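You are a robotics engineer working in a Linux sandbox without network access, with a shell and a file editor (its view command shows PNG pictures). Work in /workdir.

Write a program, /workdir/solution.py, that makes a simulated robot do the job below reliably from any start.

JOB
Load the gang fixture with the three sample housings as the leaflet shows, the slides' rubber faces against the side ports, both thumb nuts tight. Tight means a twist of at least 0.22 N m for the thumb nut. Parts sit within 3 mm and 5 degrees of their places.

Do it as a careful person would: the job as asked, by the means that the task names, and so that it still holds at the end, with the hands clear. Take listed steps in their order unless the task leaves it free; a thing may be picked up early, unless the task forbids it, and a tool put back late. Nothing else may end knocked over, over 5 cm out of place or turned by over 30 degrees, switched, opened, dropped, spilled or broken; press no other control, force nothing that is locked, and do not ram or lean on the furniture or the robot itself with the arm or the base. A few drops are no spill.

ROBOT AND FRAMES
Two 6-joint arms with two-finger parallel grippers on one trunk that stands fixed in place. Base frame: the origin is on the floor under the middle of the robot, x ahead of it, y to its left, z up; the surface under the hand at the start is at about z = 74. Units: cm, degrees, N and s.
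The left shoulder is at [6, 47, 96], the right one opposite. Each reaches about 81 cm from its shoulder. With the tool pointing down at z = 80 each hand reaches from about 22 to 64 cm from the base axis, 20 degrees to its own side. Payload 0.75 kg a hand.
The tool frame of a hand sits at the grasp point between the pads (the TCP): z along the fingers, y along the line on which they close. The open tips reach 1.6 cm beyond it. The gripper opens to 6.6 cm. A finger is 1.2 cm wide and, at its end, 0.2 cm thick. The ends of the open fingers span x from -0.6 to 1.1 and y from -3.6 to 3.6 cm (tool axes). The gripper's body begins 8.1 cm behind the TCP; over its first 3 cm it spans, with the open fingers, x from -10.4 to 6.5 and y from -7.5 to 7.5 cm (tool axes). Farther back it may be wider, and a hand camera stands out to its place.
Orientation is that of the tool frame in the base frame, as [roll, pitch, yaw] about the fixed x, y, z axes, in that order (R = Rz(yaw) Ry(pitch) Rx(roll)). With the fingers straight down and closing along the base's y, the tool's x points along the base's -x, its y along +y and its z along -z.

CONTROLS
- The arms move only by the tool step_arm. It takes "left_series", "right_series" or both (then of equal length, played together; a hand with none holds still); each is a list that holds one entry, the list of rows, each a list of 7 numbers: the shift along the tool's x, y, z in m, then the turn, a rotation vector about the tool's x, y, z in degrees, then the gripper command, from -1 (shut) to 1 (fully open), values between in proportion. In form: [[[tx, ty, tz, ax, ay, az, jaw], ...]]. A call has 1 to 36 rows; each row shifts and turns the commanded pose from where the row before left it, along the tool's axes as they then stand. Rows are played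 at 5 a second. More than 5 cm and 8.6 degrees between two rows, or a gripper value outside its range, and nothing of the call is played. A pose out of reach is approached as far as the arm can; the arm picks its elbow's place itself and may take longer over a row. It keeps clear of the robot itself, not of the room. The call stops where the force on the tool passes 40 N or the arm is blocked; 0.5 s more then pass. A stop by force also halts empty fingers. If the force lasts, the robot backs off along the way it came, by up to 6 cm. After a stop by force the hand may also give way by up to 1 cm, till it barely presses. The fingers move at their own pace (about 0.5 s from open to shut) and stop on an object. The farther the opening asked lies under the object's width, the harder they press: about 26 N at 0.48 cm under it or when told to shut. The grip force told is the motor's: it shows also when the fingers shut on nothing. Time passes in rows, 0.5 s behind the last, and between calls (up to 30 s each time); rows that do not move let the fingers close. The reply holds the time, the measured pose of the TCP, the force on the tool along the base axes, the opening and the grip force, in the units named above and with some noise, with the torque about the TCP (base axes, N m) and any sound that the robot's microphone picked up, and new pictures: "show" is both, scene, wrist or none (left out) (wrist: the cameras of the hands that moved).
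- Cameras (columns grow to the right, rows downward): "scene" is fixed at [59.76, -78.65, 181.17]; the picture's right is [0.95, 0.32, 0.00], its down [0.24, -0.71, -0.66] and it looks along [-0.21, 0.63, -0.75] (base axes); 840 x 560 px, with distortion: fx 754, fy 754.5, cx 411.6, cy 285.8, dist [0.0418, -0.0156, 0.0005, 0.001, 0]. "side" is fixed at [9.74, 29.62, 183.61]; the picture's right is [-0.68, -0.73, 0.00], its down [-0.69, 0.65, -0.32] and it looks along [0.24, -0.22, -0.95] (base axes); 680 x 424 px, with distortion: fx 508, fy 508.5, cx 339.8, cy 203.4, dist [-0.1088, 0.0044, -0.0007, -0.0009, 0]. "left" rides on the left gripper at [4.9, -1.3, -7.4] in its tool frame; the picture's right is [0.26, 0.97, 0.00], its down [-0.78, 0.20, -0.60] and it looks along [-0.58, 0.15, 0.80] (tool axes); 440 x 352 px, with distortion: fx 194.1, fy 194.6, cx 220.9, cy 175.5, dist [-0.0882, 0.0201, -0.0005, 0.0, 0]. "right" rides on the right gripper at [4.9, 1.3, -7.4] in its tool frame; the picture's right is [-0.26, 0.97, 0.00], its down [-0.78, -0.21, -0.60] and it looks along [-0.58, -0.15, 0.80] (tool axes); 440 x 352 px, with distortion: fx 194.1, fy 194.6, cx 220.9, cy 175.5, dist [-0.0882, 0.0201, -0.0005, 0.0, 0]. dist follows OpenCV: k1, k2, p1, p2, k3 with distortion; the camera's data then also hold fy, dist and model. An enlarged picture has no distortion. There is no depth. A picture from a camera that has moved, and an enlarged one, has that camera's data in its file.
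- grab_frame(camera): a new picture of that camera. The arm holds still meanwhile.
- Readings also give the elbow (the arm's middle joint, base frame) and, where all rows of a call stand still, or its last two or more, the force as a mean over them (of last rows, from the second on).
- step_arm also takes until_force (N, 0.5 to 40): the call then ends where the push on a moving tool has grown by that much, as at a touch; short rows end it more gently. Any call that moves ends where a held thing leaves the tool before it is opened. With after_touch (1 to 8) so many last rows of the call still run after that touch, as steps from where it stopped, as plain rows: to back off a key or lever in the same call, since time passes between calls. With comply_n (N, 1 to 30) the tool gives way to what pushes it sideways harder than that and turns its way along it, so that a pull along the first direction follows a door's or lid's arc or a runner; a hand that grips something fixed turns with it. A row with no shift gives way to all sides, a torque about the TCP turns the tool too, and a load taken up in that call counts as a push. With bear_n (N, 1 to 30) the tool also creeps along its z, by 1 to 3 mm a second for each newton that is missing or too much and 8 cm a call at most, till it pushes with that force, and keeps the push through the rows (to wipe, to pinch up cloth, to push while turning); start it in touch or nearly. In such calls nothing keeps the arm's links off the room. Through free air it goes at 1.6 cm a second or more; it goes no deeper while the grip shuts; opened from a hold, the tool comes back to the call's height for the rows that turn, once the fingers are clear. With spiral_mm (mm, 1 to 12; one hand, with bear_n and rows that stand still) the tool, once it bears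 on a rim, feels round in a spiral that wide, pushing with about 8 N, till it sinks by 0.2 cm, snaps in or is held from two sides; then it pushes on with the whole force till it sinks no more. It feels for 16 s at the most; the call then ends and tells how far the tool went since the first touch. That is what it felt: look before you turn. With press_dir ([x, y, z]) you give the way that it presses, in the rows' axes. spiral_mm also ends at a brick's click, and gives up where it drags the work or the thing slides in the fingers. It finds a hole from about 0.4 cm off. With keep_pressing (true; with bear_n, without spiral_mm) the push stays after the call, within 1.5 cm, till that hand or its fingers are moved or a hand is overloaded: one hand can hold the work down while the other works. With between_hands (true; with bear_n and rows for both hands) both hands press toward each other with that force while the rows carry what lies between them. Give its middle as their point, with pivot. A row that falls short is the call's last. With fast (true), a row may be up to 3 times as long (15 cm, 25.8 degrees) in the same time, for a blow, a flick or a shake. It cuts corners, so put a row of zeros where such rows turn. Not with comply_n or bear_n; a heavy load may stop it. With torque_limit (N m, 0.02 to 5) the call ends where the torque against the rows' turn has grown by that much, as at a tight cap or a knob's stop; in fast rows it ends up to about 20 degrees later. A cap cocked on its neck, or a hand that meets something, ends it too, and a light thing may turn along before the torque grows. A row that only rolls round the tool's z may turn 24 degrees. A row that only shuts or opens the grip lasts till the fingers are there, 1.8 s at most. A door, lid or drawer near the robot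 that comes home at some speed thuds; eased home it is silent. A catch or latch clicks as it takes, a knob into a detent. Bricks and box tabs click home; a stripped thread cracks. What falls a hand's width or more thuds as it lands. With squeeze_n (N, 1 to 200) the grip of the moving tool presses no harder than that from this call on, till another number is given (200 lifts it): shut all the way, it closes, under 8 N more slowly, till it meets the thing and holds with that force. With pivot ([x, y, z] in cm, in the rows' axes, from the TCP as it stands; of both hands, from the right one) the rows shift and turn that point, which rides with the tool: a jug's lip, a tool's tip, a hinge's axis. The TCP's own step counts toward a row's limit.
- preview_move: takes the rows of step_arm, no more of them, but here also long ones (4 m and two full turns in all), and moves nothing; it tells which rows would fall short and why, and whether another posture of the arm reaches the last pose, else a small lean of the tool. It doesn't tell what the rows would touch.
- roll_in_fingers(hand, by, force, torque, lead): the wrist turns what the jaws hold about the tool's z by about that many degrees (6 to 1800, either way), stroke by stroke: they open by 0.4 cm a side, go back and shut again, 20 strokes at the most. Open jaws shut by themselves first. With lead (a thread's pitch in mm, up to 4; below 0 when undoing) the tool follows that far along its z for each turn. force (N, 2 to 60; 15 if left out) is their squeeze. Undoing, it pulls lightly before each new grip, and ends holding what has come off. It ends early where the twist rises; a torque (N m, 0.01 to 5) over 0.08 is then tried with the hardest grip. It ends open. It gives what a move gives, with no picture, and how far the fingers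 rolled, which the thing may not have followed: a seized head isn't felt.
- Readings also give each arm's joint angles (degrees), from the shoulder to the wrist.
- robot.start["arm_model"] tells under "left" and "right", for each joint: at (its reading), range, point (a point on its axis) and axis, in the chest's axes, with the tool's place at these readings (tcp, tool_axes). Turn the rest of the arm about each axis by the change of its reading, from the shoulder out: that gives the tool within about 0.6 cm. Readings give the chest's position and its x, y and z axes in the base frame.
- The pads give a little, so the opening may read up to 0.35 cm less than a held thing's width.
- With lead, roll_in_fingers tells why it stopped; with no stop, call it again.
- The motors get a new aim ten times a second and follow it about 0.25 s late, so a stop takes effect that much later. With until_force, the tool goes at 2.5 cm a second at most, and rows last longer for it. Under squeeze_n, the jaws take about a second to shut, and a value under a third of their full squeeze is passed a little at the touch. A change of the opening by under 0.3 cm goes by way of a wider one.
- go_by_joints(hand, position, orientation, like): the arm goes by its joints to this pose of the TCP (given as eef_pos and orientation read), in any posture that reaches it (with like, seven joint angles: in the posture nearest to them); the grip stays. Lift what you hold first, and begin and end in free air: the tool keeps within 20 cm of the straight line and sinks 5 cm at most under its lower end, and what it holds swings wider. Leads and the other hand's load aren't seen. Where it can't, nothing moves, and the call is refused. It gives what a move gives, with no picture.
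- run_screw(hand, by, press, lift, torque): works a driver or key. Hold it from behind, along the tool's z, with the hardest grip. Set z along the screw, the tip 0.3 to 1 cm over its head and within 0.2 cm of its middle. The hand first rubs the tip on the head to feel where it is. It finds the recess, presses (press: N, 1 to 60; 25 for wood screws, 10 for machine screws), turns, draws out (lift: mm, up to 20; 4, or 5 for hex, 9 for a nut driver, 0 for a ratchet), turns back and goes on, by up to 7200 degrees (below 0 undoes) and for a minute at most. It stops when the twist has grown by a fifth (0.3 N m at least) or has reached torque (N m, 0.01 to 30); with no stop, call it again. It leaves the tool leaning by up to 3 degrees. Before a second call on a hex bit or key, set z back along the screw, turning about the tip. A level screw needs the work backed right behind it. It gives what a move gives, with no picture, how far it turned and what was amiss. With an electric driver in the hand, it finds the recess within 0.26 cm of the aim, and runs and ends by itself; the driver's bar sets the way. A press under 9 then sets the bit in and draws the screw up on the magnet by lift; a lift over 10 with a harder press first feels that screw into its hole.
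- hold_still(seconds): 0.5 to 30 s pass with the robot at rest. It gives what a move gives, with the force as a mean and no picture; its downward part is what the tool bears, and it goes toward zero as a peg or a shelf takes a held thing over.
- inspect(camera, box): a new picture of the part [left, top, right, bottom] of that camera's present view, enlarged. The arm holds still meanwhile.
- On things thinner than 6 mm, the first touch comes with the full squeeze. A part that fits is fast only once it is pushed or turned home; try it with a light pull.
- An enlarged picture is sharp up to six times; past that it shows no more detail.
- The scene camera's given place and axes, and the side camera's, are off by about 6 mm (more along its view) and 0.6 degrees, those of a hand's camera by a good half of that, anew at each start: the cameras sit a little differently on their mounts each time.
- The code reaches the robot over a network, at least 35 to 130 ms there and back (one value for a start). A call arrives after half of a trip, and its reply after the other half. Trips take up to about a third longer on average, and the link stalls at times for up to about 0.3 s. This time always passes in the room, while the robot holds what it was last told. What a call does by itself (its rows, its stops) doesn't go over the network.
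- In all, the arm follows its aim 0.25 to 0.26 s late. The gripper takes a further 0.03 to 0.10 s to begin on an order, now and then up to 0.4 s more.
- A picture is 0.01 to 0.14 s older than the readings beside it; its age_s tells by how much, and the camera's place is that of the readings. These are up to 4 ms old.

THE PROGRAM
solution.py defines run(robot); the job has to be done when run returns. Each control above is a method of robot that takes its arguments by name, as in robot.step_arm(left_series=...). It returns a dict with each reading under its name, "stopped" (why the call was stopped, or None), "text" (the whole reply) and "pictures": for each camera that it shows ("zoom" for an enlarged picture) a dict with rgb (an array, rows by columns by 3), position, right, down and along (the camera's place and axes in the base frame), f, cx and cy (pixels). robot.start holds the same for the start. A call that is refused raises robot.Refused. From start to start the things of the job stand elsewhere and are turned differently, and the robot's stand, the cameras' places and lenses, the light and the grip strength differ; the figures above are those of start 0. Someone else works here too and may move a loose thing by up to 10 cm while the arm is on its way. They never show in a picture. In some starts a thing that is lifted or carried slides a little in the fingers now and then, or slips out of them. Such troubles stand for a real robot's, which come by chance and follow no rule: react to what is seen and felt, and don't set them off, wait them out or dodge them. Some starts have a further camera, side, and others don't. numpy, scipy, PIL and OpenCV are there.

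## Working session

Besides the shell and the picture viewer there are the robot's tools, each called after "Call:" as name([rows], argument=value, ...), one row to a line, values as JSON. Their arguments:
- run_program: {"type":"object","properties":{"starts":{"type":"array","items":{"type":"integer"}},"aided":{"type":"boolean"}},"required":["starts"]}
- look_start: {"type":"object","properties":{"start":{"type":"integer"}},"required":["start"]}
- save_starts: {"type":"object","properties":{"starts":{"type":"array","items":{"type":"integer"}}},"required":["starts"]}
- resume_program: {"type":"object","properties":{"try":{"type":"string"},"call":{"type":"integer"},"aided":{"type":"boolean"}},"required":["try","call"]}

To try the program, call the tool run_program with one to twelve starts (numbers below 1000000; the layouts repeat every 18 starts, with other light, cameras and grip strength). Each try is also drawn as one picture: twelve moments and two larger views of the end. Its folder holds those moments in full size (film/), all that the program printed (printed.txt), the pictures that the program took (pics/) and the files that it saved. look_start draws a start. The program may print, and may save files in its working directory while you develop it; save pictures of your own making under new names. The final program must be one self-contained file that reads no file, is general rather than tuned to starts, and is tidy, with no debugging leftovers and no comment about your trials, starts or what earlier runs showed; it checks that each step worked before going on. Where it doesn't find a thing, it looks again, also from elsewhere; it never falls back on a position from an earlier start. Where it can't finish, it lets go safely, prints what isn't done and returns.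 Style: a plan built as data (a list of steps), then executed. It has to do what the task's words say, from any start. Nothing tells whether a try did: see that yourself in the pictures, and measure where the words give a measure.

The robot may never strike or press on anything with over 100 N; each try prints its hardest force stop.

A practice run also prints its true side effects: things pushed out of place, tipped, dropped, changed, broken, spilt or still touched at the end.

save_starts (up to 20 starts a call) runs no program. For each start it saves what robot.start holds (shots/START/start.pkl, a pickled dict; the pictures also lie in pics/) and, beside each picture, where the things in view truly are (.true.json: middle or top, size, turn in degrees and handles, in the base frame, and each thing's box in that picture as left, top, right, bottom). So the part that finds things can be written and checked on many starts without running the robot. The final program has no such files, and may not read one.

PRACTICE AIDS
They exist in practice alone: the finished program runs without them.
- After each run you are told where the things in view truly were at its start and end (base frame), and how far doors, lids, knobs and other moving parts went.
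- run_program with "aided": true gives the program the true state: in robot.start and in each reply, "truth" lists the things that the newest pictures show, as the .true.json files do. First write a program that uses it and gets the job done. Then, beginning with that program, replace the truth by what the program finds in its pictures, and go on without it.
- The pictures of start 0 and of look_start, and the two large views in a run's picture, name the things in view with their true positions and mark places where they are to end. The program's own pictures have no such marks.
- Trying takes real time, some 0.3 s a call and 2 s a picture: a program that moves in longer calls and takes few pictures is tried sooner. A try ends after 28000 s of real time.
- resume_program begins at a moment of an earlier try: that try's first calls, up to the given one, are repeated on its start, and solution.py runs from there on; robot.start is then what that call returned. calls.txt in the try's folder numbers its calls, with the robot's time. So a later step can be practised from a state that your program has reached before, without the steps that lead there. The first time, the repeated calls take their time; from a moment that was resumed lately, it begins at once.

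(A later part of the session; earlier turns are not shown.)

```bash
cd /workdir && cat src/c_models.py src/d_find.py
```

```text
# ---------------------------------------------------------------- the things of the job (cm)
# All places are given in the fixture's frame, in which the table top lies at z = 0.

PLATE, FLOOR = 1.4, 2.2
NESTS = (9.0, 0.0, -9.0)
STUDS = (15.5, -15.5)
PORT_X = -1.03
STUD_TOP = PLATE + 13.28
PORT = np.array([0.53, 0.0, 7.94])


def fixture_shape():
    """Origin under the plate's middle; the slots lie toward +x."""
    s, h = Shape(), PLATE
    s.box((-9, 9), (-18, 18), (h - 1.2, h))
    s.outline([[-8.79, -5.53, h], [-7.46, -5.53, h], [-7.46, 5.53, h], [-8.79, 5.53, h]])
    for x, y, _ in box_corners((-7.5, 7.5), (-16.5, 16.5), (0,)):
        s.ring([x, y, h + 0.03], 0.43)
    for y in STUDS:
        s.lathe([PORT_X, y, h], [(0.8, 0), (0.8, 10.98), (0.4, 10.98), (0.4, 13.13), (0.28, 13.28)], rings=(1, 4))
    for y in NESTS:
        for k in (-1, 1):
            wall = (3.61, 0), (3.61, 2.55), (2.99, 2.55), (2.72, 2.26), (2.72, 0)
            s.prism([[-7.14, y + k * a, h + b] for a, b in wall], 12.82 * X)
            guide = (3.61, 0), (3.61, 4.75), (2.53, 4.75), (2.26, 4.39), (2.26, 0)
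            s.prism([[5.99, y + k * a, h + b] for a, b in guide], 1.28 * X)
        for half, wall in ((2.72, ((-7.14, 0), (-7.14, 1.62), (-6.58, 1.62), (-6.27, 1.26), (-6.27, 0))),
                           (3.61, ((5.68, 0), (5.68, 2.84), (5.95, 3.39), (5.99, 3.39), (5.99, 0))),
                           (3.61, ((8.09, 0), (8.09, 6.53), (7.58, 6.53), (7.27, 6.04), (7.27, 0)))):
            s.prism([[a, y - half, h + b] for a, b in wall], 2 * half * Y)
        s.box((-6.27, 5.68), (y - 2.72, y + 2.72), (h, FLOOR), edges=False)
        s.box((0.68, 5.68), (y - 2.72, y + 2.72), (h, h + 2.13), edges=False)
        s.line([0.68, y - 2.72, h + 2.13], [0.68, y + 2.72, h + 2.13])
    return s


def port_shape():
    """The top port of a housing, in the housing's frame."""
    return Shape().lathe(PORT * X, [(1.47, 6.2), (1.47, PORT[2])], rings=(1,)).ring(PORT, 1.11)


def housing_shape():
    """Origin under the middle; the side port points along +x, the open shroud with the contacts along -x."""
    s = port_shape()
    tube = [(1.13, 1.85), (1.81, 3.53), (1.81, 6.98), (1.96, 6.98), (1.96, 7.4)]
    s.lathe(6.98 * UP, tube, X, rings=(3, 4)).ring([7.4, 0, 6.98], 1.49, X)
    s.body(np.vstack([box_corners((-4.7, -1.06), (-1.08, 1.08), (6.2, 8.03)),
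                      box_corners((-4.7, -1.53), (-1.55, 1.55), (6.2, 8.03)),
                      box_corners((-4.7, -1.53), (-1.08, 1.08), (8.49,))]))
    s.rounding([-1.53, 0, 8.03], 0.47, (-1.08, 1.08), Y, [1, 0, 1])
    s.lathe([-4.53, 0, 9.65], [(0.73, -1.08), (0.73, -0.68)], Y)
    s.ring([-4.53, -1.08, 9.65], 0.36, Y).ring([-4.53, -0.68, 9.65], 0.36, Y)
    s.box((-4.75, 2.33), (-2.1, 2.1), (3.17, 6.28), edges=False)
    s.outline([[-4.75, -2.1, 6.28], [2.33, -2.1, 6.28], [2.33, 2.1, 6.28], [-4.75, 2.1, 6.28]], closed=False)
    base = [[x, k * y, 1.6] for k in (-1, 1) for x, y in ((-4.6, 2.55), (6.5, 2.55), (7.13, 1.95))]
    s.prism(base, 1.57 * UP, edges=False).box((-4.0, 0.0), (-2.55, 2.55), (0, 1.6), edges=False)
    s.box((-7.28, -4.7), (-1.3, 1.3), (9.07, 9.19), edges=False).box((-5.0, -4.7), (-1.3, 1.3), (1.43, 9.07), edges=False)
    s.outline([[-7.28, -1.3, 9.19], [-7.28, 1.3, 9.19], [-4.7, 1.3, 9.19], [-4.7, -1.3, 9.19]])
    for x, y, z in ((7.13, 1.95, 1.75), (7.13, 1.95, 3.17), (-7.28, 1.13, 9.07)):
        s.line([x, -y, z], [x, y, z])
    s.line([-6.52, 0.85, 2.2], [-6.52, 0.85, 8.97])
    for z in 8.03 - 0.883 * np.arange(7):
        s.outline([[-6.58, 0.155 * a, z + 0.155 * b] for a, b in ((-1, -1), (-1, 1), (1, 1), (1, -1))])
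    for k in (-1, 1):
        s.rounding([0, 1.08 * k, 8.03], 0.47, (-4.5, -1.53), X, [0, k, 1])
        s.rounding([-1.53, 1.08 * k, 0], 0.47, (6.2, 8.03), UP, [1, k, 0])
        s.lathe([-6.98, 0.91 * k, 9.19], [(0.16, 0), (0.16, 0.33)], rings=(1,))
        s.line([-7.28, 1.13 * k, 6.53], [-7.28, 1.55 * k, 6.53])
        for inner, low, high in ((1.13, 6.71, 9.33), (1.55, 1.43, 6.71)):
            s.box((-7.36, -7.17), (k * inner, k * (inner + 0.275)), (low, high))
            s.box((-7.28, -4.75), (k * (inner + 0.03), k * (inner + 0.17)), (low, min(high - 0.04, 9.07)), edges=False)
        for x0, x1, y, z in ((2.33, 5.9, 1.88, 6.28), (-3.8, 0, 2.55, 0), (1.8, 6.5, 2.55, 1.75),
                             (-3.8, 6.5, 2.55, 3.17), (-7.17, -4.75, 1.8, 6.68)):
            s.line([x0, k * y, z], [x1, k * y, z])
    return s


def slide_shape():
    """Origin under the middle; the rubber faces -x."""
    return Shape().box((-0.6, 0.6), (-2.19, 2.19), (0, 10.6)).ring([-0.61, 0, 7.0], 2.1, X)


def sleeve_shape():
    profile = [(0.9, 0), (1.1, 0.4), (1.1, 0.84), (1.4, 0.84), (1.4, 1.78), (1.33, 1.85)]
    return Shape().lathe([0, 0, 0], profile, rings=(0, 3, 4)).ring(1.85 * UP, 0.75).ring(-0.001 * UP, 0.58)


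def nipple_shape():
    profile = [(0.4, 0), (0.56, 0.35), (0.56, 1.21), (1.1, 1.21), (1.1, 2.5), (0.5, 2.5), (0.5, 3.2), (0.3, 3.7)]
    return Shape().lathe([0, 0, 0], profile, rings=(0, 3, 4)).ring(3.7 * UP, 0.2)


def nut_shape():
    profile = [(0.82, 0), (0.82, 0.6), (1.65, 0.6), (1.62, 1.8)]
    return Shape().lathe([0, 0, 0], profile, rings=(0, 2, 3)).ring(1.8 * UP, 0.43)


def bar_shape():
    """Origin under the middle; the length lies along y."""
    s = Shape().box((-1.5, 1.5), (-17, 17), (0, 1.2))
    for y, z, _ in box_corners(NESTS + STUDS, (0, 1.2), (0,)):
        s.ring([0, y, z], 0.48 if y in STUDS else 0.65)
    return s


def finger_shape():
    """The edges of the open fingers, in the tool frame."""
    s = Shape()
    for k in (-1, 1):
        for line in (((1.55, 3.58, -2.0), (0.82, 3.3, 1.62), (-0.19, 3.3, 1.62), (-1.58, 3.62, -3.0)),
                     ((0.8, 3.55, -2.55), (0.39, 3.3, -0.33), (-0.5, 3.54, -3.0)),
                     ((0.82, 3.41, 1.62), (1.6, 4.82, -2.0))):
            s.outline(np.multiply(line, [1, k, 1]), closed=False)
    return s


def leaflet_shape():
    """Origin at the middle of the lower front edge; the print faces -x."""
    s = Shape().outline([[0, -21, 0.5], [15, -21, 26.5], [15, 21, 26.5], [0, 21, 0.5]])
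    return s.prism([[-0.3, -21, 0], [15, -21, 26.5], [16, -21, 24.5], [2, -21, 0]], 42 * Y, edges=False)


def surface_points(hulls, spacing):
    points = []
    for corners in hulls:
        for a, b, c in corners[ConvexHull(corners).simplices]:
            steps = np.linspace(0, 1, 2 + int(max(norm(b - a), norm(c - b), norm(c - a)) / spacing * 1.5))
            u, v = np.array(np.meshgrid(steps, steps))[:, steps[:, None] + steps < 1.001, None]
            points.append(a + u * (b - a) + v * (c - a))
    return thinned(np.vstack(hulls + points), spacing)


class Gripper:
    """The gripper's shape in the tool frame at one opening."""

    FINGER = np.array([(0.85, 0, 1.62), (-0.22, 0, 1.62), (0.85, 0.2, 1.62), (-0.22, 0.2, 1.62),
                       (2.1, 0.3, -4.1), (-2.3, 0.4, -5.1), (2.0, 2.2, -3.6), (-2.3, 2.3, -5.1)])

    def __init__(self, sign, width):
        carriage = box_corners((-2.5, 2.7), (0.35, 3.0), (-7.6, -4.4))
        jaws = [(part + width / 2 * Y) * [1, k, 1] for part in (self.FINGER, carriage) for k in (-1, 1)]
        rail = ((-1.9, 1.9), (-7.5, 7.5), (-10.2, -7.65)), ((-3.4, 3.2), (-6.3, 6.3), (-11, -9))
        camera = (4.3, 6.5), (1.3 * sign - 1.2, 1.3 * sign + 1.2), (-9.4, -6.9)
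        block = (-10.9, -6), (-2.2, 2.2), (-14.5, -9.45)
        wrist = ((-6, 2.7), (-2.7, 2.7), (-16, -10)), ((-4, 4), (-4, 4), (-24, -16))
        hulls = jaws + [box_corners(*limits) for limits in (*rail, camera, block, *wrist)]
        self.fingers = Bulk(jaws).grown(0.12)
        self.corners, self.tips, self.body = np.vstack(hulls), surface_points(hulls[:2], 0.6), surface_points(hulls, 1.5)
        self.tips, self.body = self.tips[self.tips[:, 2] > -2], self.body[self.body[:, 2] < -1.5]


gripper = cache(Gripper)


class Grip:
    """A way to hold a thing: the tool's pose in the thing's frame, with the fingertips down to a given level.

    A loose grip is good for moving a thing about the table, but not for seating it. With a standoff, the
    fingers first stop that far short of their level.
    """

    def __init__(self, place, level, width, yaw, tilt, depth=0.4, cost=0.0, lean=0.0, across=0.3, loose=False, standoff=0.0):
        self.width, self.cost, self.loose, self.standoff = width, cost, loose, standoff
        self.pad = np.array([across, 0, 1.62 - depth])
        R = rot_z(yaw) @ rot_x(lean) @ rot_y(180 - tilt)
        height = level + depth * abs(R[2, 2]) + 0.55 * abs(R[2, 0]) + (width + PLAY) / 2 * abs(R[2, 1])
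        self.T = pose(np.r_[place, height] - R @ self.pad, R)

    def changed(self, T, loose):
        grip = copy(self)
        grip.T, grip.loose = T, loose or self.loose
        return grip


class Kind:
    """A kind of thing: its shape, its colour, the ways it can rest on the table and those to grip it.

    The colour is given by limits on hue, saturation and lightness, all relative to the table's.
    """

    def __init__(self, name, shape, hue, saturation, lightness, turns=1, lying=(), grips=()):
        self.name, self.shape = name, shape
        self.grips = [grip for grip in grips if shape.bulk.gaps(apply(grip.T, gripper(0, grip.width + PLAY).body), 1).min() > 0.25]
        self.hue, self.saturation, self.lightness = hue, saturation, lightness
        self.symmetries = pose(R=rot_z(np.arange(turns) * 360 / turns))
        self.size = float(np.ptp(shape.corners, axis=0).max())
        self.rests = []
        for R in (np.eye(3), *lying):
            self.rests.append(pose(-np.r_[(R @ shape.middle)[:2], (shape.corners @ R[2]).min()], R))

    def __str__(self):
        return self.name

    def probes(self, rest):
        """Points inside the thing as it rests so, and points just beside it."""
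        margin, corners, bulk = 0.5 + 0.05 * self.size, apply(rest, self.shape.corners), self.shape.bulk.at(rest)
        points = np.random.default_rng(0).uniform(corners.min(0) - margin * (X + Y), corners.max(0) + margin * (X + Y), (9000, 3))
        gaps = bulk.gaps(points, 2 * margin)
        beside = ~bulk.grown(0.3 * margin).hides(1000 * UP, points - 50 * UP) & (gaps < margin)
        return spread_out(points[gaps < -0.05][:200], 48), spread_out(points[beside][:300], 64)

    @cached_property
    def surface(self):
        return surface_points(self.shape.hulls, 1.0)

    def tint(self, colours):
        hue, saturation, lightness = colours
        return (within(hue, self.hue, 8) * within(saturation, self.saturation, 0.06)
                * within(lightness, self.lightness, 0.2))


def both_ways(*angles):
    return sorted({sign * angle for angle in angles for sign in (-1, 1)})


def round_grips(level, width, **options):
    tilts = both_ways(0, 10, 20, 28, 35, 42, 49, 56, 72, 90, 108, 130, 140, 180)
    return [Grip((0, 0), level, width, 0, tilt, **options) for tilt in tilts]


def end_grips(length):
    """Grips from end to end on a round thing that lies on its side."""
    return [Grip((0, 0), -PLAY / 2, length, yaw, 0, 0.55, 2, lean, loose=True) for yaw in (0, 7.5) for lean in (-90, 90)]


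def shroud_grips():
    """Grips on the top of a housing's shroud, from either side: they set a fallen housing on its foot."""
    return [Grip((x, 0.55 * side), 8.5 + 0.3 * (tilt > 75), width, yaw, -side * np.sign(yaw) * tilt, 0.5, 2 + 2 * (tilt > 75),
                 loose=True, standoff=0.45)
            for side, x, width in ((1, -6.03, 2.75), (-1, -5.58, 3.7)) for yaw in (-90, 90) for tilt in (30, 38, 45, 52, 60, 73, 90)]


def flat_grips():
    """Grips on either end of a slide that lies flat; those on its lower end serve to turn it."""
    grips = [Grip((-0.4 * k * np.sign(tilt), 0), 8.8, 4.38, 90 - 90 * k, tilt, 0.5, 2, loose=abs(tilt) > 60)
             for k in (-1, 1) for tilt in both_ways(36, 45, 54, 72, 90, 108, 126)]
    return grips + [grip.changed(end_over(10.6) @ grip.T, True) for grip in grips]


def end_over(length):
    return pose(length * UP, rot_x(180))


PLAY = 1.0
TILTS = both_ways(0, 8, 16, 23, 30, 36, 42, 48)
ROUND = dict(turns=24, lying=(rot_y(90), rot_y(180)))
ANY = (-999, 999)
HOUSING = Kind("housing", housing_shape(), (-105, -50), (0.11, 0.55), (-0.6, 9), lying=(rot_x(93), rot_x(-93), rot_y(11.5)),
               grips=[Grip((-2.6, 0), 6.65, 3.08, yaw, tilt, 0.8) for yaw in (0, 180) for tilt in TILTS] + shroud_grips())
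SLIDE = Kind("slide", slide_shape(), (-28, 15), (0.45, 9), ANY, lying=(rot_y(90), rot_y(-90), rot_x(90), rot_x(-90)),
             grips=[Grip((0, 0), 9.25, 1.2, yaw, tilt, 0.5) for yaw in (-90, 90) for tilt in TILTS]
             + [Grip((0, 0), 8.8, 4.38, yaw, tilt, 0.7) for yaw in (0, 180) for tilt in TILTS + both_ways(54, 60)]
             + [Grip((0, 0), 8.95, 4.5, yaw + skew, tilt, 1.1, 1 + (skew / 12) ** 2) for yaw in (0, 180)
                for skew in both_ways(9, 16, 20, 25) for tilt in both_ways(42, 48, 53, 56)] + flat_grips())
SLEEVE = Kind("sleeve", sleeve_shape(), (-62, -32), (0.55, 9), ANY, **ROUND, grips=round_grips(1.1, 2.8) + end_grips(1.85))
NIPPLE = Kind("nipple", nipple_shape(), (-95, -62), (0.45, 9), ANY, **ROUND, grips=round_grips(1.55, 2.2) + end_grips(3.7)
              + [Grip((0, 0), 2.62, 1.0, yaw, tilt, 0.3, 2, loose=True) for yaw in (0, 7.5) for tilt in both_ways(*range(28, 57, 4))])
NUT = Kind("nut", nut_shape(), ANY, (-9, 0.3), (-9, -0.7), **ROUND, grips=round_grips(0.6, 3.28, loose=True) + end_grips(1.8)
           + [Grip((0, 0), 0.5, 3.28, 0, tilt, 0.6, abs(tilt), across=0) for tilt in both_ways(0, 1.5, 3, 4.5, 6)])
BAR = Kind("bar", bar_shape(), (110, 165), (0.3, 9), ANY, turns=2,
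           grips=[Grip((0, y), 0.12, 3.0, 90, tilt, 0.5, 1.5 * abs(y) + abs(lean) / 3, lean, loose=bool(lean))
                  for y in both_ways(0, 1, 2, 3) for tilt in TILTS for lean in both_ways(0, 7) if not lean * tilt])
FIXTURE = Kind("fixture", fixture_shape(), ANY, (-9, 0.3), (-9, -0.55))
NEST_BLOCK = Kind("nests", Shape().box((-7.1, 8.1), (-12.6, 12.6), (PLATE, 4.0)), ANY, (-9, 0.3), (-9, -0.55))
LEAFLET = Kind("leaflet", leaflet_shape(), ANY, (-9, 0.25), (0.15, 9))
SLIDE_HOLDER = Kind("slide holder", Shape().box((-6.8, 6.8), (-3.2, 3.2), (0, 3)), ANY, (-9, 0.2), (0.2, 9), turns=2)
NIPPLE_HOLDER = Kind("nipple holder", Shape().box((-6.8, 6.8), (-2, 2), (0, 2)), ANY, (-9, 0.2), (0.2, 9), turns=2)
HOLDERS = {SLIDE: SLIDE_HOLDER, NIPPLE: NIPPLE_HOLDER}
BLOCKED = Kind("blocked place", Shape().box((-4, 4), (-4, 4), (0, 0.1)), ANY, ANY, ANY)
PORT_RIM = port_shape()
PORT_RIM.hulls = HOUSING.shape.hulls


# ---------------------------------------------------------------- finding things by colour and shape

WORK_AREA = np.array([[-25.0, -52.0], [32.0, 49.0]])


def grid(area, step):
    """Points on the table, step apart."""
    x, y = np.meshgrid(*(np.arange(low, high, step) for low, high in np.transpose(area)))
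    return np.stack([x.ravel(), y.ravel(), np.zeros(x.size)], 1)


def table_colour(views):
    points = grid(WORK_AREA * [0.8, 0.9], 2.0)
    seen = [sample(view.rgb, view.project(points[view.sees(points)])) for view in views if view.sees(points).any()]
    return np.log(np.percentile(np.vstack(seen), 58, axis=0) + 8).astype(np.float32)


class Evidence:
    """Where some pictures show the colour of a kind of thing that rests in a given way."""

    def __init__(self, kind, rest, views):
        self.kind, self.rest, self.views, self.images = kind, rest, views, []
        self.inside, self.beside = kind.probes(rest)
        for view in views:
            image = kind.tint(view.colours(view.hand.table_colour))
            pixels = np.stack(np.meshgrid(*(np.linspace(0, n - 1, n // 6) for n in view.size)), -1)
            ends = view.on_level(pixels, self.inside[:, 2].mean()).reshape(-1, 3)
            hidden = view.blockers.hides(view.eye, ends).reshape(pixels.shape[:2])
            image[cv2.resize(hidden.astype(np.float32), tuple(view.size)) > 0.2] = np.nan
            self.images.append(np.pad(image, 1, constant_values=np.nan))

    def at(self, points):
        """For each picture, how well these points show the colour; NaN where it doesn't show them."""
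        values = []
        for view, image in zip(self.views, self.images):
            pixels = np.clip(view.project(points) + 1.5, 0, view.size + 1).astype(int)
            values.append(image[pixels[..., 1], pixels[..., 0]])
        return np.array(values)

    def cover(self, points):
        values = self.at(points)
        counts = np.isfinite(values).sum(0)
        shares = np.nansum(values, 0) / (counts + 0.01)
        return (shares ** 2.5).sum(-1) / np.sqrt((counts > 0).sum(-1) * points.shape[-2] + 0.01)

    def rate(self, places):
        """How well the colour fills the thing at these places, less how much of it lies beside."""
        spill = np.nan_to_num(np.fmin.reduce(self.at(apply_each(places, self.beside))))
        return self.cover(apply_each(places, self.inside)) - spill.mean(-1)

    def search(self, area, count):
        """The best few distinct poses in which the thing could rest within the area, with their ratings."""
        kind, random = self.kind, np.random.default_rng(0)
        step, widest = min(0.45 + 0.06 * kind.size, 1.5), (20 if kind is LEAFLET else 180)
        seeds = grid(area, step)
        covers = self.cover(seeds[:, None] + self.inside[:10] * UP)
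        seeds = seeds[covers > max(0.1, np.sort(covers)[-500:][0])]
        turning = len(kind.symmetries) < 3 or abs(self.rest[2, 2]) < 0.9
        turn_step = (10 if kind.size > 20 else 20 if kind.size > 5 else 45) * turning
        places = pose(seeds[:, None], rot_z(np.arange(-widest, widest, turn_step) if turning else [0.0])).reshape(-1, 4, 4)
        ratings = np.concatenate([[]] + [self.rate(places[k:k + 1000]) for k in range(0, len(places), 1000)])
        found = []
        while len(found) < count and ratings.max(initial=0) > 0.1:
            first = T = places[ratings.argmax()]
            for scale in (1, 0.7, 0.4, 0.2):
                steps = np.vstack([np.zeros(4), scale * random.normal(size=(30, 4))])
                trials = T @ pose(steps[:, :3] * [0.6 * step, 0.6 * step, 0], rot_z(steps[:, 3] * turn_step / 2))
                rated = self.rate(trials)
                T = trials[rated.argmax()]
            found.append((float(rated.max()), T @ self.rest))
            for near in (first, T):
                alike = abs(places[:, :3, 0] @ near[:3, 0]) > 0.8
                ratings[alike & (np.linalg.norm(places[:, :3, 3] - near[:3, 3], axis=1) < 2.1 * step)] = 0
        return found


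def nearness(eye, points):
    return np.minimum(1, 34 / np.linalg.norm(points - eye, axis=-1)) ** 3


def nearest_views(views, points):
    return sorted(views, key=lambda view: -(view.sees(points) * nearness(view.eye, points)).sum())[:4]


def recognise(kind, area, views, others, level=0.0, enough=0.9):
    """A score and the pose for the most convincing thing of a kind that the views show clear of the others."""
    best, best_score, best_rating = None, 0.0, 0.0
    shift, swing = 0.3 + 0.025 * kind.size, 3 + 3 * (kind.size < 20) + 8 * (kind.size < 5)
    for rest in shifted(np.array(kind.rests), level * UP):
        evidence = Evidence(kind, rest, views)
        for rating, rough in evidence.search(area, 8 if kind.size < 40 else 14):
            if rating < best_rating - 0.1:
                break
            near = nearest_views(views, apply(rough @ inverse(rest), evidence.inside))
            for flip in (0, 180) if kind is HOUSING or abs(rest[2, 2]) < 0.5 else (0,):
                start = twisted(rough, np.r_[0, 0, 0, 0, 0, flip], apply(rough, kind.shape.middle))
                fit = fit_shape(near, kind.shape, start, [shift, shift, 0.3, 0.4, 0.4, swing], tries=100)
                place = fit.T @ inverse(rest)
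                rating, convincing = float(evidence.rate(place[None])[0]), fit.share > 0.55 and fit.count > 20
                score = fit.share + 0.3 * rating - 0.3 * (not convincing)
                clear = (others.gaps(apply(place, evidence.inside), 1) < 0).mean() < 0.15
                if score > 0.7 and clear: log("   candidate", kind.name, fit.T[:3, 3], round(heading(fit.T[:, 0])), rating, fit.share, fit.count, score, clear)
                if clear and score > best_score:
                    flat = pose(place[:3, 3] * [1, 1, place[2, 3] > 0], rot_z(heading(place[:, 0])))
                    best, best_score, best_rating = flat @ rest, score, rating * convincing
        if best_score > enough:
            break
    return best_score, best


def recognise_aslant(kind, T, views):
    """A score and the pose for a thing that leans on something, somewhere about the pose T."""
    views, middle = nearest_views(views, apply(T, kind.shape.corners)), apply(T, kind.shape.middle)
    fit = hunt_shape(views, kind.shape, T, np.diag([0.4, 0.4, 0.6, 90, 90, 50]), middle)
    fit = fit_shape(views, kind.shape, fit.T, [0.2, 0.2, 0.2, 3, 3, 3])
    return fit.share + 0.15 * (fit.count > 100), fit.T


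RUBBER = 1.2 * circle(8) @ rot_y(90) + [-0.66, 0, 7]


def rubber_shown(T, views):
    """From -1 (red) to 1 (black): what the views show where a slide in this pose has its rubber."""
    spot, votes = apply(T, RUBBER), [0.0]
    for view in views:
        seen = view.sees(spot) & (unit(spot - view.eye) @ T[:3, 0] > 0.25)
        if seen.any():
            colours = view.colours(view.hand.table_colour)
            votes += list(sample(NUT.tint(colours) - SLIDE.tint(colours), view.project(spot[seen])).ravel())
    return float(np.mean(votes))
```

```bash
cd /workdir && cat xlog.py x11.py dev.py t25.py build.sh resume.sh lg.sh ed.py show.py
```

```text
import pickle, time, builtins, resource
_LOG = open("log.txt", "w")
np.set_printoptions(precision=2, suppress=True, linewidth=200)
def log(*a):
    builtins.print(*[round(x, 2) if isinstance(x, float) else x for x in a], file=_LOG, flush=True)
RECENT, COUNT = [], [0]
_VIEWS = open("views.pkl", "wb")
def flush_views(keep):
    while len(RECENT) > keep:
        v=RECENT.pop(0); d={k:x for k,x in v.__dict__.items() if k not in('hand','blockers','blurred','rgb')}; d['side']=v.hand.side
        d['fitted']=d['fitted'][:3]+((d['fitted'][3].planes.astype('f4'),d['fitted'][3].middles,d['fitted'][3].radii),) if 'fitted' in d else None
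        if d['fitted'] is None: del d['fitted']
        d['jpg']=cv2.imencode('.png',v.rgb)[1]; pickle.dump(d,_VIEWS); _VIEWS.flush()
_snap = Hand.snap
def snap(self, points=None):
    flush_views(0)
    v = _snap(self, points); RECENT.append(v); v.number = COUNT[0]; COUNT[0] += 1; return v
Hand.snap = snap
def dump(b, name, extra=None):
    flush_views(0)
    H={h.side:{k:getattr(h,k) for k in('stand','errors','doubt','mount','nominal','sightings','table_colour','q')} for h in b.hands}
    pickle.dump(dict(views=[],hands=H,extra=extra,things=[(t.kind.name,t.T,t.seat) for t in b.things]),open(name,'wb'))
import os, re, glob, traceback
KINDS={k.name:k for k in list(globals().values()) if isinstance(k,Kind)}
TRUE_NAMES={'sample housing':'housing','blanking slide':'slide','clamp bar':'bar','sealing sleeve':'sleeve','test nipple':'nipple','thumb nut':'nut'}
FIX={**{s:(47,11) for s in(0,2,8,9,13,15,16)},**{s:(57,1) for s in(1,3,7,11,14)},5:(52,6),10:(52,6),4:(47,6),6:(47,21),12:(42,6),17:(42,6)}
def save_state(b,name,step):
    H={h.side:{k:getattr(h,k) for k in('stand','errors','doubt','mount','nominal','sightings','table_colour','sag','slack','aim','command','in_step','opening')} for h in b.hands}
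    W={t.seat.name:(t.wrench.hand.side,t.wrench.tool,t.wrench.turns) for t in b.things if t.wrench and t.seat}
    pickle.dump(dict(hands=H,step=step,views=[],extra=None,t=b.hands[0].reply['t'],wrenches=W,things=[(t.kind.name,t.T,t.seat and t.seat.name) for t in b.things]),open(name,'wb'))
def load_state(b,path,keys=None):
    S=pickle.load(open(path,'rb'))
    for h in b.hands: h.__dict__.update({k:v for k,v in S['hands'][h.side].items() if k!='q'})
    b.things=[Thing(KINDS[n],T) for n,T,_ in S['things']]; b.surveyed=True
    for t,(n,T,seat) in zip(b.things,S['things']):
        if seat: t.seat=b.seats[seat]; t.seat.thing=t
        if seat in S.get('wrenches',{}):
            side,tool,turns=S['wrenches'][seat]; t.wrench=Wrench(b.hands[side=='right'],tool); t.wrench.turns=turns; t.grip=NUT.grips[-1]
    return S.get('step',0)
def true_near(b,thing,every=False):
    tr=b.robot.grab_frame(camera='scene').get('truth')
    if not tr: return
    O=np.r_[FIX[b.start%18],74]
    L=sorted([x for x in tr if TRUE_NAMES.get(x['name'])==thing.kind.name],key=lambda x:norm(x['centre']-O-thing.middle))
    for x in L[:3 if every else 1]:
        log('      TRUTH',thing.kind.name,'centre',np.array(x['centre'])-O,'believed',thing.middle,'foot',round(x['foot_top_z'][0]-74,2),'yaw',x['yaw'],'tilt',x['tilt'])
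_move=Loader.move
def move(self,carry):
    try: _move(self,carry)
    except Trouble: true_near(self,carry.thing,True); raise
    true_near(self,carry.thing)
Loader.move=move
_print=builtins.print
def print(*a): log('!!',*a,'t',now())
def now(): return max(h.reply['t'] for h in B.hands)
_search=Loader.search
def search(self,thing):
    try: _search(self,thing)
    finally: true_near(self,thing,True)
Loader.search=search
def run(robot):
    global B
    start=int(re.search(r'start(\d+)',os.getcwd()).group(1)) if 'start' in os.getcwd() else None
    log(os.getcwd())
    B=b=Loader(robot); first=0; b.start=start
    try:
        old=sorted(glob.glob(f'/workdir/runs/*_start{start}/step3.pkl'))[::-1]
        old=[o for o in old if int(o.split('/')[3][:3])>30]+sorted(glob.glob(f'/workdir/runs/017_start{start}/state.pkl'))
        if RESUME: first=load_state(b,RESUME)+SHIFT
        elif old and REUSE:
            keep=[{k:getattr(h,k) for k in('sag','slack','aim','command','in_step','opening')} for h in b.hands]
            load_state(b,old[0]); first=3
            for h,k in zip(b.hands,keep): h.__dict__.update(k)
        for k,(step,*a) in enumerate(PLAN):
            if k<first or k>=LAST: continue
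            log('STEP',k,step.__name__,*a,'t',now(),'cpu',time.process_time(),'MB',resource.getrusage(0).ru_maxrss>>10)
            if k>2: save_state(b,f'step{k}.pkl',k)
            if not b.do(step,*a): _print('FAILED step',k,*a); log('FAILED'); break
        else: _print('DONE'); log('DONE',now())
    except Exception:
        log(traceback.format_exc()); _print(traceback.format_exc()[-300:])
    finally:
        for t in b.things: t.seat=None
        dump(b,'state.pkl')
RESUME=None; LAST=99; SHIFT=0; REUSE=True
import os
os.environ['OMP_NUM_THREADS']=os.environ['OPENBLAS_NUM_THREADS']='1'
from scipy.optimize import least_squares
import glob, pickle, json, time
for f in sorted(glob.glob('/workdir/src/[a-z]_*.py')): exec(compile(open(f).read(),f,'exec'))
from mont import mont
def overlay(view,shape,T,k=1,col=(0,255,0),im=None,gamma=0.6,step=2.):
    if im is None:
        im=(255*(view.rgb/255.)**gamma).astype(np.uint8)[...,::-1].copy()
        im=cv2.resize(im,None,fx=k,fy=k,interpolation=cv2.INTER_CUBIC)
    _,px,_=shape.visible_edges(view,T,step)
    for u in (px+.5)*k-.5:
        im[int(round(u[1]))%im.shape[0],int(round(u[0]))%im.shape[1]]=col
    return im
def load(p): return pickle.load(open(p,'rb'))
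np.set_printoptions(precision=2,suppress=True,linewidth=170)
def bundle(make,P,free,items,reaches=(6,4,3,2,2),psig=0.15,step=4.,verbose=True):
    """items: dicts with view,T,sig ; refines P (dict) and the poses."""
    P=dict(P); P00=dict(P)
    for it in items: it.setdefault('T0',it['T'].copy()); it.setdefault('tw',np.zeros(6))
    for reach in reaches:
        S=make(P); Ss=[make({**P,k:P[k]+1e-5}) for k in free]; n=len(free); N=n+6*len(items)
        blocks=[]
        for i,it in enumerate(items):
            v,T=it['view'],it['T']; eye=apply(inverse(T),v.eye); sp=step*v.pixel_size(apply(T,S.middle))*1.00137
            X,D=S.edges(eye,sp); keep=v.inside(v.project(apply(T,X)),3)
            keep[keep]=~S.bulk.hides(eye,X[keep])&~v.blockers.hides(v.eye,apply(T,X[keep]))
            px=v.project(apply(T,X[keep])); nr=unit(v.project(apply(T,(X+.01*D)[keep]))-px)[:,::-1]*[1,-1]
            J=np.zeros((len(px),n+6))
            for j,Sj in enumerate(Ss):
                Xj=Sj.edges(eye,sp)[0]
                if len(Xj)==len(X): J[:,j]=((v.project(apply(T,Xj[keep]))-px)*nr).sum(1)/1e-5
            for j in range(6): J[:,n+j]=((v.project(apply(twisted(it['T0'],it['tw']+.001*np.eye(6)[j],it['T0'][:3,3]),X[keep]))-px)*nr).sum(1)/.001
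            blocks.append((np.r_[:n,n+6*i:n+6*i+6],J,*v.edge_peaks(px,nr,reach+1,1))); v.blurred={}
            if not len(px): blocks.pop()
        pr=np.r_[np.full(n,psig),np.concatenate([it['sig'] for it in items])]**-2.
        cur=np.r_[[P[k]-P00[k] for k in free],np.concatenate([it['tw'] for it in items])]; d=np.zeros(N)
        for width in np.geomspace(.6*reach,.3*reach,4):
            H=np.diag(pr); g=-pr*cur; sh=[]
            for idx,J,off,st in blocks:
                miss=off-(J@d[idx])[:,None]; W=st*np.exp(-.5*(miss/width)**2); b=np.arange(len(J)),W.argmax(1); w=W[b]/(2*width)**2
                H[np.ix_(idx,idx)]+=J.T@(J*w[:,None]); g[idx]+=J.T@(w*off[b]); sh.append(((abs(miss[b])<1.1)&(st[b]>.33)).mean())
            d=np.linalg.solve(H,g)
        for j,k in enumerate(free): P[k]+=d[j]
        for i,it in enumerate(items): it['tw']=it['tw']+d[n+6*i:n+6*i+6]; it['T']=twisted(it['T0'],it['tw'],it['T0'][:3,3]); it['share']=sh[i]
        if verbose: print(reach,np.mean(sh))
    sd=np.sqrt(np.diag(np.linalg.inv(H)))
    print(', '.join(f'{k}={P[k]:.3f}'+(f'(?{sd[j]:.2f})' if sd[j]>.02 else '') for j,k in enumerate(free)))
    return P
def log(*a): print(*[round(x, 2) if isinstance(x, float) else x for x in a])
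KINDS={k.name:k for k in globals().values() if isinstance(k,Kind)}
class FakeRobot:
    def __init__(s,n=0): s.start=load(f'/workdir/shots/{n}/start.pkl')
    def grab_frame(s,camera): return dict(pictures={camera:s.start['pictures'][camera]})
def restore(run,name='state.pkl',cls=None,views=True):
    S=load(f'/workdir/runs/{run}/{name}'); b=(cls or Bench)(FakeRobot()); H={h.side:h for h in b.hands}
    for k,d in S['hands'].items(): H[k].__dict__.update(d)
    if run.startswith('016'):
        for h in b.hands: h.stand=shifted(h.stand,0.2*UP)
    if os.path.exists(f'/workdir/runs/{run}/views.pkl') and views:
        F=open(f'/workdir/runs/{run}/views.pkl','rb')
        try:
            while 1: d=pickle.load(F); d['rgb']=cv2.imdecode(d.pop('jpg'),1); S['views'].append(d)
        except EOFError: pass
    for d in S['views']:
        v=View.__new__(View); v.__dict__.update(d); v.hand=H[d['side']]; v.blurred={}; v.blockers=Bulk(); b.views.append(v)
    b.things=[Thing(KINDS[n],T) for n,T,_ in S['things']]; b.extra=S['extra']
    return b
FIX={**{s:(47,11) for s in(0,2,8,9,13,15,16)},**{s:(57,1) for s in(1,3,7,11,14)},5:(52,6),10:(52,6),4:(47,6),6:(47,21),12:(42,6),17:(42,6)}
NAMES={'sample housing':(HOUSING,180),'blanking slide':(SLIDE,90),'clamp bar':(BAR,90),'sealing sleeve':(SLEEVE,0),'test nipple':(NIPPLE,0),'thumb nut':(NUT,0)}
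def true_things(s):
    from vis import truth
    out=[]; F=np.r_[FIX[s%18],74]
    for t in truth(s%18):
        if t['name'] in NAMES:
            k,y=NAMES[t['name']]; T=pose(np.r_[t['centre'][:2],t['foot_top_z'][0]]-F,rot_z(t['yaw']+y))
            if t.get('tilt',0)>45: T=pose(np.r_[t['centre'][:2],74]-F,rot_z(t['yaw']+90))@k.rests[1]
            out.append(Thing(k,T))
    return out
LEAF={1:(12.26,-10.27,3),4:(15.13,13,0),6:(21.8,-10.8,0),9:(20.17,-9.88,-3),13:(20.55,-8.08,1),17:(16.3,1.67,8),0:(16.8,5.2,-2),2:(24.6,-.2,0),3:(16.2,6.2,7),5:(20.2,1.8,-15),7:(18.5,-9.9,3),8:(22.1,8.3,-5),10:(20.3,7.4,-3),11:(24.4,.8,0),12:(21,-2.5,11),14:(21.1,4.8,-8),15:(20.1,4,-2),16:(18,11.4,7)}
def true_bench(s,cls=None):
    s%=18
    b=(cls or Bench)(FakeRobot()); b.surveyed=True
    for h in b.hands: h.stand=pose(-np.r_[FIX[s],74]); h.q=h.rest.copy()
    TT=true_things(s); sl=np.array([t.T for t in TT if t.kind is SLIDE]); L=LEAF[s]
    for t in TT:
        if t.T[2,2]<.5: t.T=twisted(t.T,np.r_[0,0,0,0,0,180.],t.middle)
    b.things+=TT+[Thing(LEAFLET,pose([*L[:2],0],rot_z(L[2]))),Thing(SLIDE_HOLDER,pose(sl[:,:3,3].mean(0)*[1,1,0],sl[0,:3,:3])),Thing(NIPPLE_HOLDER,pose([-1.4,-32.1,0] if s==4 else [2,-33,0]))]
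    return b
from dev import *
import sys, dev, resource
dev.log=lambda *a:0
def tilt(T): return angle_between(T[:3,2],-UP)
class Fake(Loader):
    def move(b,m):
        t=m.thing; txt=f'{t.kind.name[:3]}({t.T[0,3]:.0f},{t.T[1,3]:.0f}){m.hand.side[0]}{tilt(m.pick):.0f}'+(f'w{m.grip.width}y{heading(m.grip.T[:3,1])%180-90:.0f}' if t.kind is SLIDE else '')+(f'c{m.grip.cost:.1f}' if m.grip.cost else '')
        if t.seat: t.seat.thing=None
        t.T,t.seat=m.target,m.stop.seat; t.held=m.hand.load=None
        if t.seat: t.seat.thing=t
        if m.stop.sweep is not None: txt+=f' SWEEP{m.stop.sweep[:2].round(1)} face {heading(t.T[:,0]):.0f} tilt{tilt(m.grip.T):.0f}'; m.hand.load=t; t.grip=m.grip; t.held=inverse(m.grip.T)
        b.line.append(txt+'>'+(t.seat.name[:1] if t.seat else f'({t.T[0,3]:.0f},{t.T[1,3]:.0f})')+f'[{m.cost:.0f}]')
    def back_off(b,h): pass
    def search(b,t): t.missing=False
LAST=int(os.environ.get('LAST',21))
for s in map(int,sys.argv[1:]):
    b=true_bench(s,Fake); t0=time.time(); b.line=[]
    for k,(step,*a) in enumerate(PLAN[:LAST]):
        if k<3: continue
        try: step(b,*a)
        except Trouble as e: b.line.append('FAIL '+str(e)); break
        if k==5: b.line.append('||')
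    print('==',s,FIX[s],len(b.line)-1,'moves',round(time.time()-t0),'s',resource.getrusage(0).ru_maxrss>>10,'MB:',' '.join(b.line))
#!/bin/sh
# build.sh [extra files] : concatenates src into solution.py
cd /workdir; cat src/*.py "$@" > solution.py
#!/bin/sh
# resume.sh RUN STEP [LAST] [extra files]: builds a solution that goes on from that step, prints the call
cd /workdir; R=$1; S=$2; L=${3:-99}; shift; shift; shift
./build.sh xlog.py x11.py "$@"; echo "RESUME='/workdir/runs/$R/step$S.pkl'; LAST=$L" >> solution.py
python3 - $R $S <<'P'
import sys,re
R,S=sys.argv[1:]
t=float(re.search(rf'STEP {S} .* t ([\d.]+) cpu',open(f'/workdir/runs/{R}/log.txt').read()).group(1))
L=[l.split() for l in open(f'/workdir/runs/{R}/calls.txt')]
k=[l for l in L if float(l[1])<=t+.051 and l[3]=='step_arm'][-1]; print('call',k)
P
#!/bin/sh
# lg.sh RUN from [to]
sed -n "/STEP $2 /,/STEP ${3:-99} /p" /workdir/runs/$1/log.txt | grep -v "^  File\|^    [a-z~]\|^  *[~^]" | sed 's/raw \[[^]]*\]//; s/  */ /g; s/\[ /[/g; s/ \]/]/g; s/\b0\././g' | cut -c1-${W:-150}
def sub(f,a,b,n=1):
    p='/workdir/src/'+f if '/' not in f else f; s=open(p).read()
    assert s.count(a)>=1,(f,a[:60],'missing')
    assert n!=1 or s.count(a)==1,(f,a[:60],'not unique')
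    open(p,'w').write(s.replace(a,b))
def between(f,a,b,new):
    p='/workdir/src/'+f; s=open(p).read(); i=s.index(a); j=s.index(b,i+1) if b else len(s)
    open(p,'w').write(s[:i]+new+s[j:])
from dev import *
import sys
def show(items,out='tmp/show.png'):
    ims=[]; cache_={}; n=len(items); cols=min(3,n) if n!=4 else 2; k=1.0 if n not in(1,2,4) else 1.45
    for run,num in items:
        if run not in cache_: cache_[run]=restore(run)
        v=cache_[run].views[num]; im=None; kk=k*440/v.size[0]
        if hasattr(v,'fitted'):
            name_,T0,T1=v.fitted[:3]; tool=v.hand.true_pose(v.q); v.blockers=Bulk.of(*v.fitted[3]) if len(v.fitted)>3 else v.hand.fingers(v.width).at(tool)
            im=overlay(v,KINDS[name_].shape,T0,kk,(255,0,255),step=5/kk); im=overlay(v,KINDS[name_].shape,T1,kk,im=im,step=3/kk)
        else: im=cv2.resize((255*(v.rgb/255.)**.6).astype(np.uint8)[...,::-1].copy(),None,fx=kk,fy=kk)
        im=cv2.resize(im,(int(440*k),int(352*k))); cv2.putText(im,f'{run[9:]}:{num}',(5,20),0,.7,(0,255,255),2); ims.append(im)
    while len(ims)%cols: ims.append(0*ims[0])
    cv2.imwrite(out,np.vstack([np.hstack(ims[i:i+cols]) for i in range(0,len(ims),cols)]))
if __name__=='__main__':
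    items=[]
    for a in sys.argv[1:]:
        if 'start' in a: run=a
        else: items.append((run,int(a)))
    show(items)
```

```bash
cd /workdir && W=140 ./lg.sh 034_start8 21 25; grep -n -i "stop" runs/034_start8/calls.txt | head -5; tail -3 runs/034_start8/calls.txt
```

```text
STEP 21 tighten left nut t 973.1 cpu 83.95 MB 310
 line up [.06 .01 -.04]
 stroke 111.1 5.34 [-.97 15.55 16.24] .1 3.17 None
 short .25 2.2
 line up [.09 -.02 -.08]
 stroke 330.5 6.25 [-1.1 15.67 16.21] .14 3.27 None
 line up [.03 .04 -.]
 stroke 163.7 6.71 [-1.06 15.55 16.2] -.25 3.25 STOP
 stroke 8.5 6.73 [-.91 15.55 16.2] -.24 3.18 STOP
STEP 22 tighten right nut t 1048.9 cpu 84.45 MB 310
 line up [-.28 -.34 -.04]
 short .4 -1.6
 short .35 -3.0
 short .37 .1
 line up [-.11 -.03 -.37]
 short .62 1.5
 line up [.1 .03 .44]
 line up [-.08 -.08 .62]
 line up [.12 .18 .48]
 stroke 109.2 5.33 [-1.13 -15.44 15.85] .27 3.25 None
 line up [.2 .28 .67]
 line up [-.11 -. -.1]
 stroke 231.6 5.98 [-1.98 -15.25 16.41] -.16 2.89 STOP
 line up [.06 .2 .15]
 stroke 64.0 6.16 [-1.22 -15.52 16.18] -.19 3.27 STOP
STEP 23 tighten left nut t 1133.9 cpu 85.22 MB 310
 line up [-.04 .02 .08]
 stroke 9.7 6.76 [-.95 15.59 16.16] -.42 3.21 STOP
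STEP 24 tighten right nut t 1160.5 cpu 85.64 MB 310
 line up [.72 .95 .57]
 line up [1.2 .95 1.32]
 line up [.9 .97 .9]
 line up [.64 .78 .92]
 line up [.4 .38 .93]
 line up [.4 .3 .91]
 short 1.01 -2.4
 short .29 -2.3
 line up [.03 .08 .3]
 line up [-.04 .05 -.01]
 stroke 1.3 6.16 [-1.01 -15.61 16.35] -.25 3.22 STOP
STEP 25 park t 1210.2 cpu 86.36 MB 310
718 1211.5 s step_arm
719 1212.3 s go_by_joints
720 1220.0 s step_arm
```

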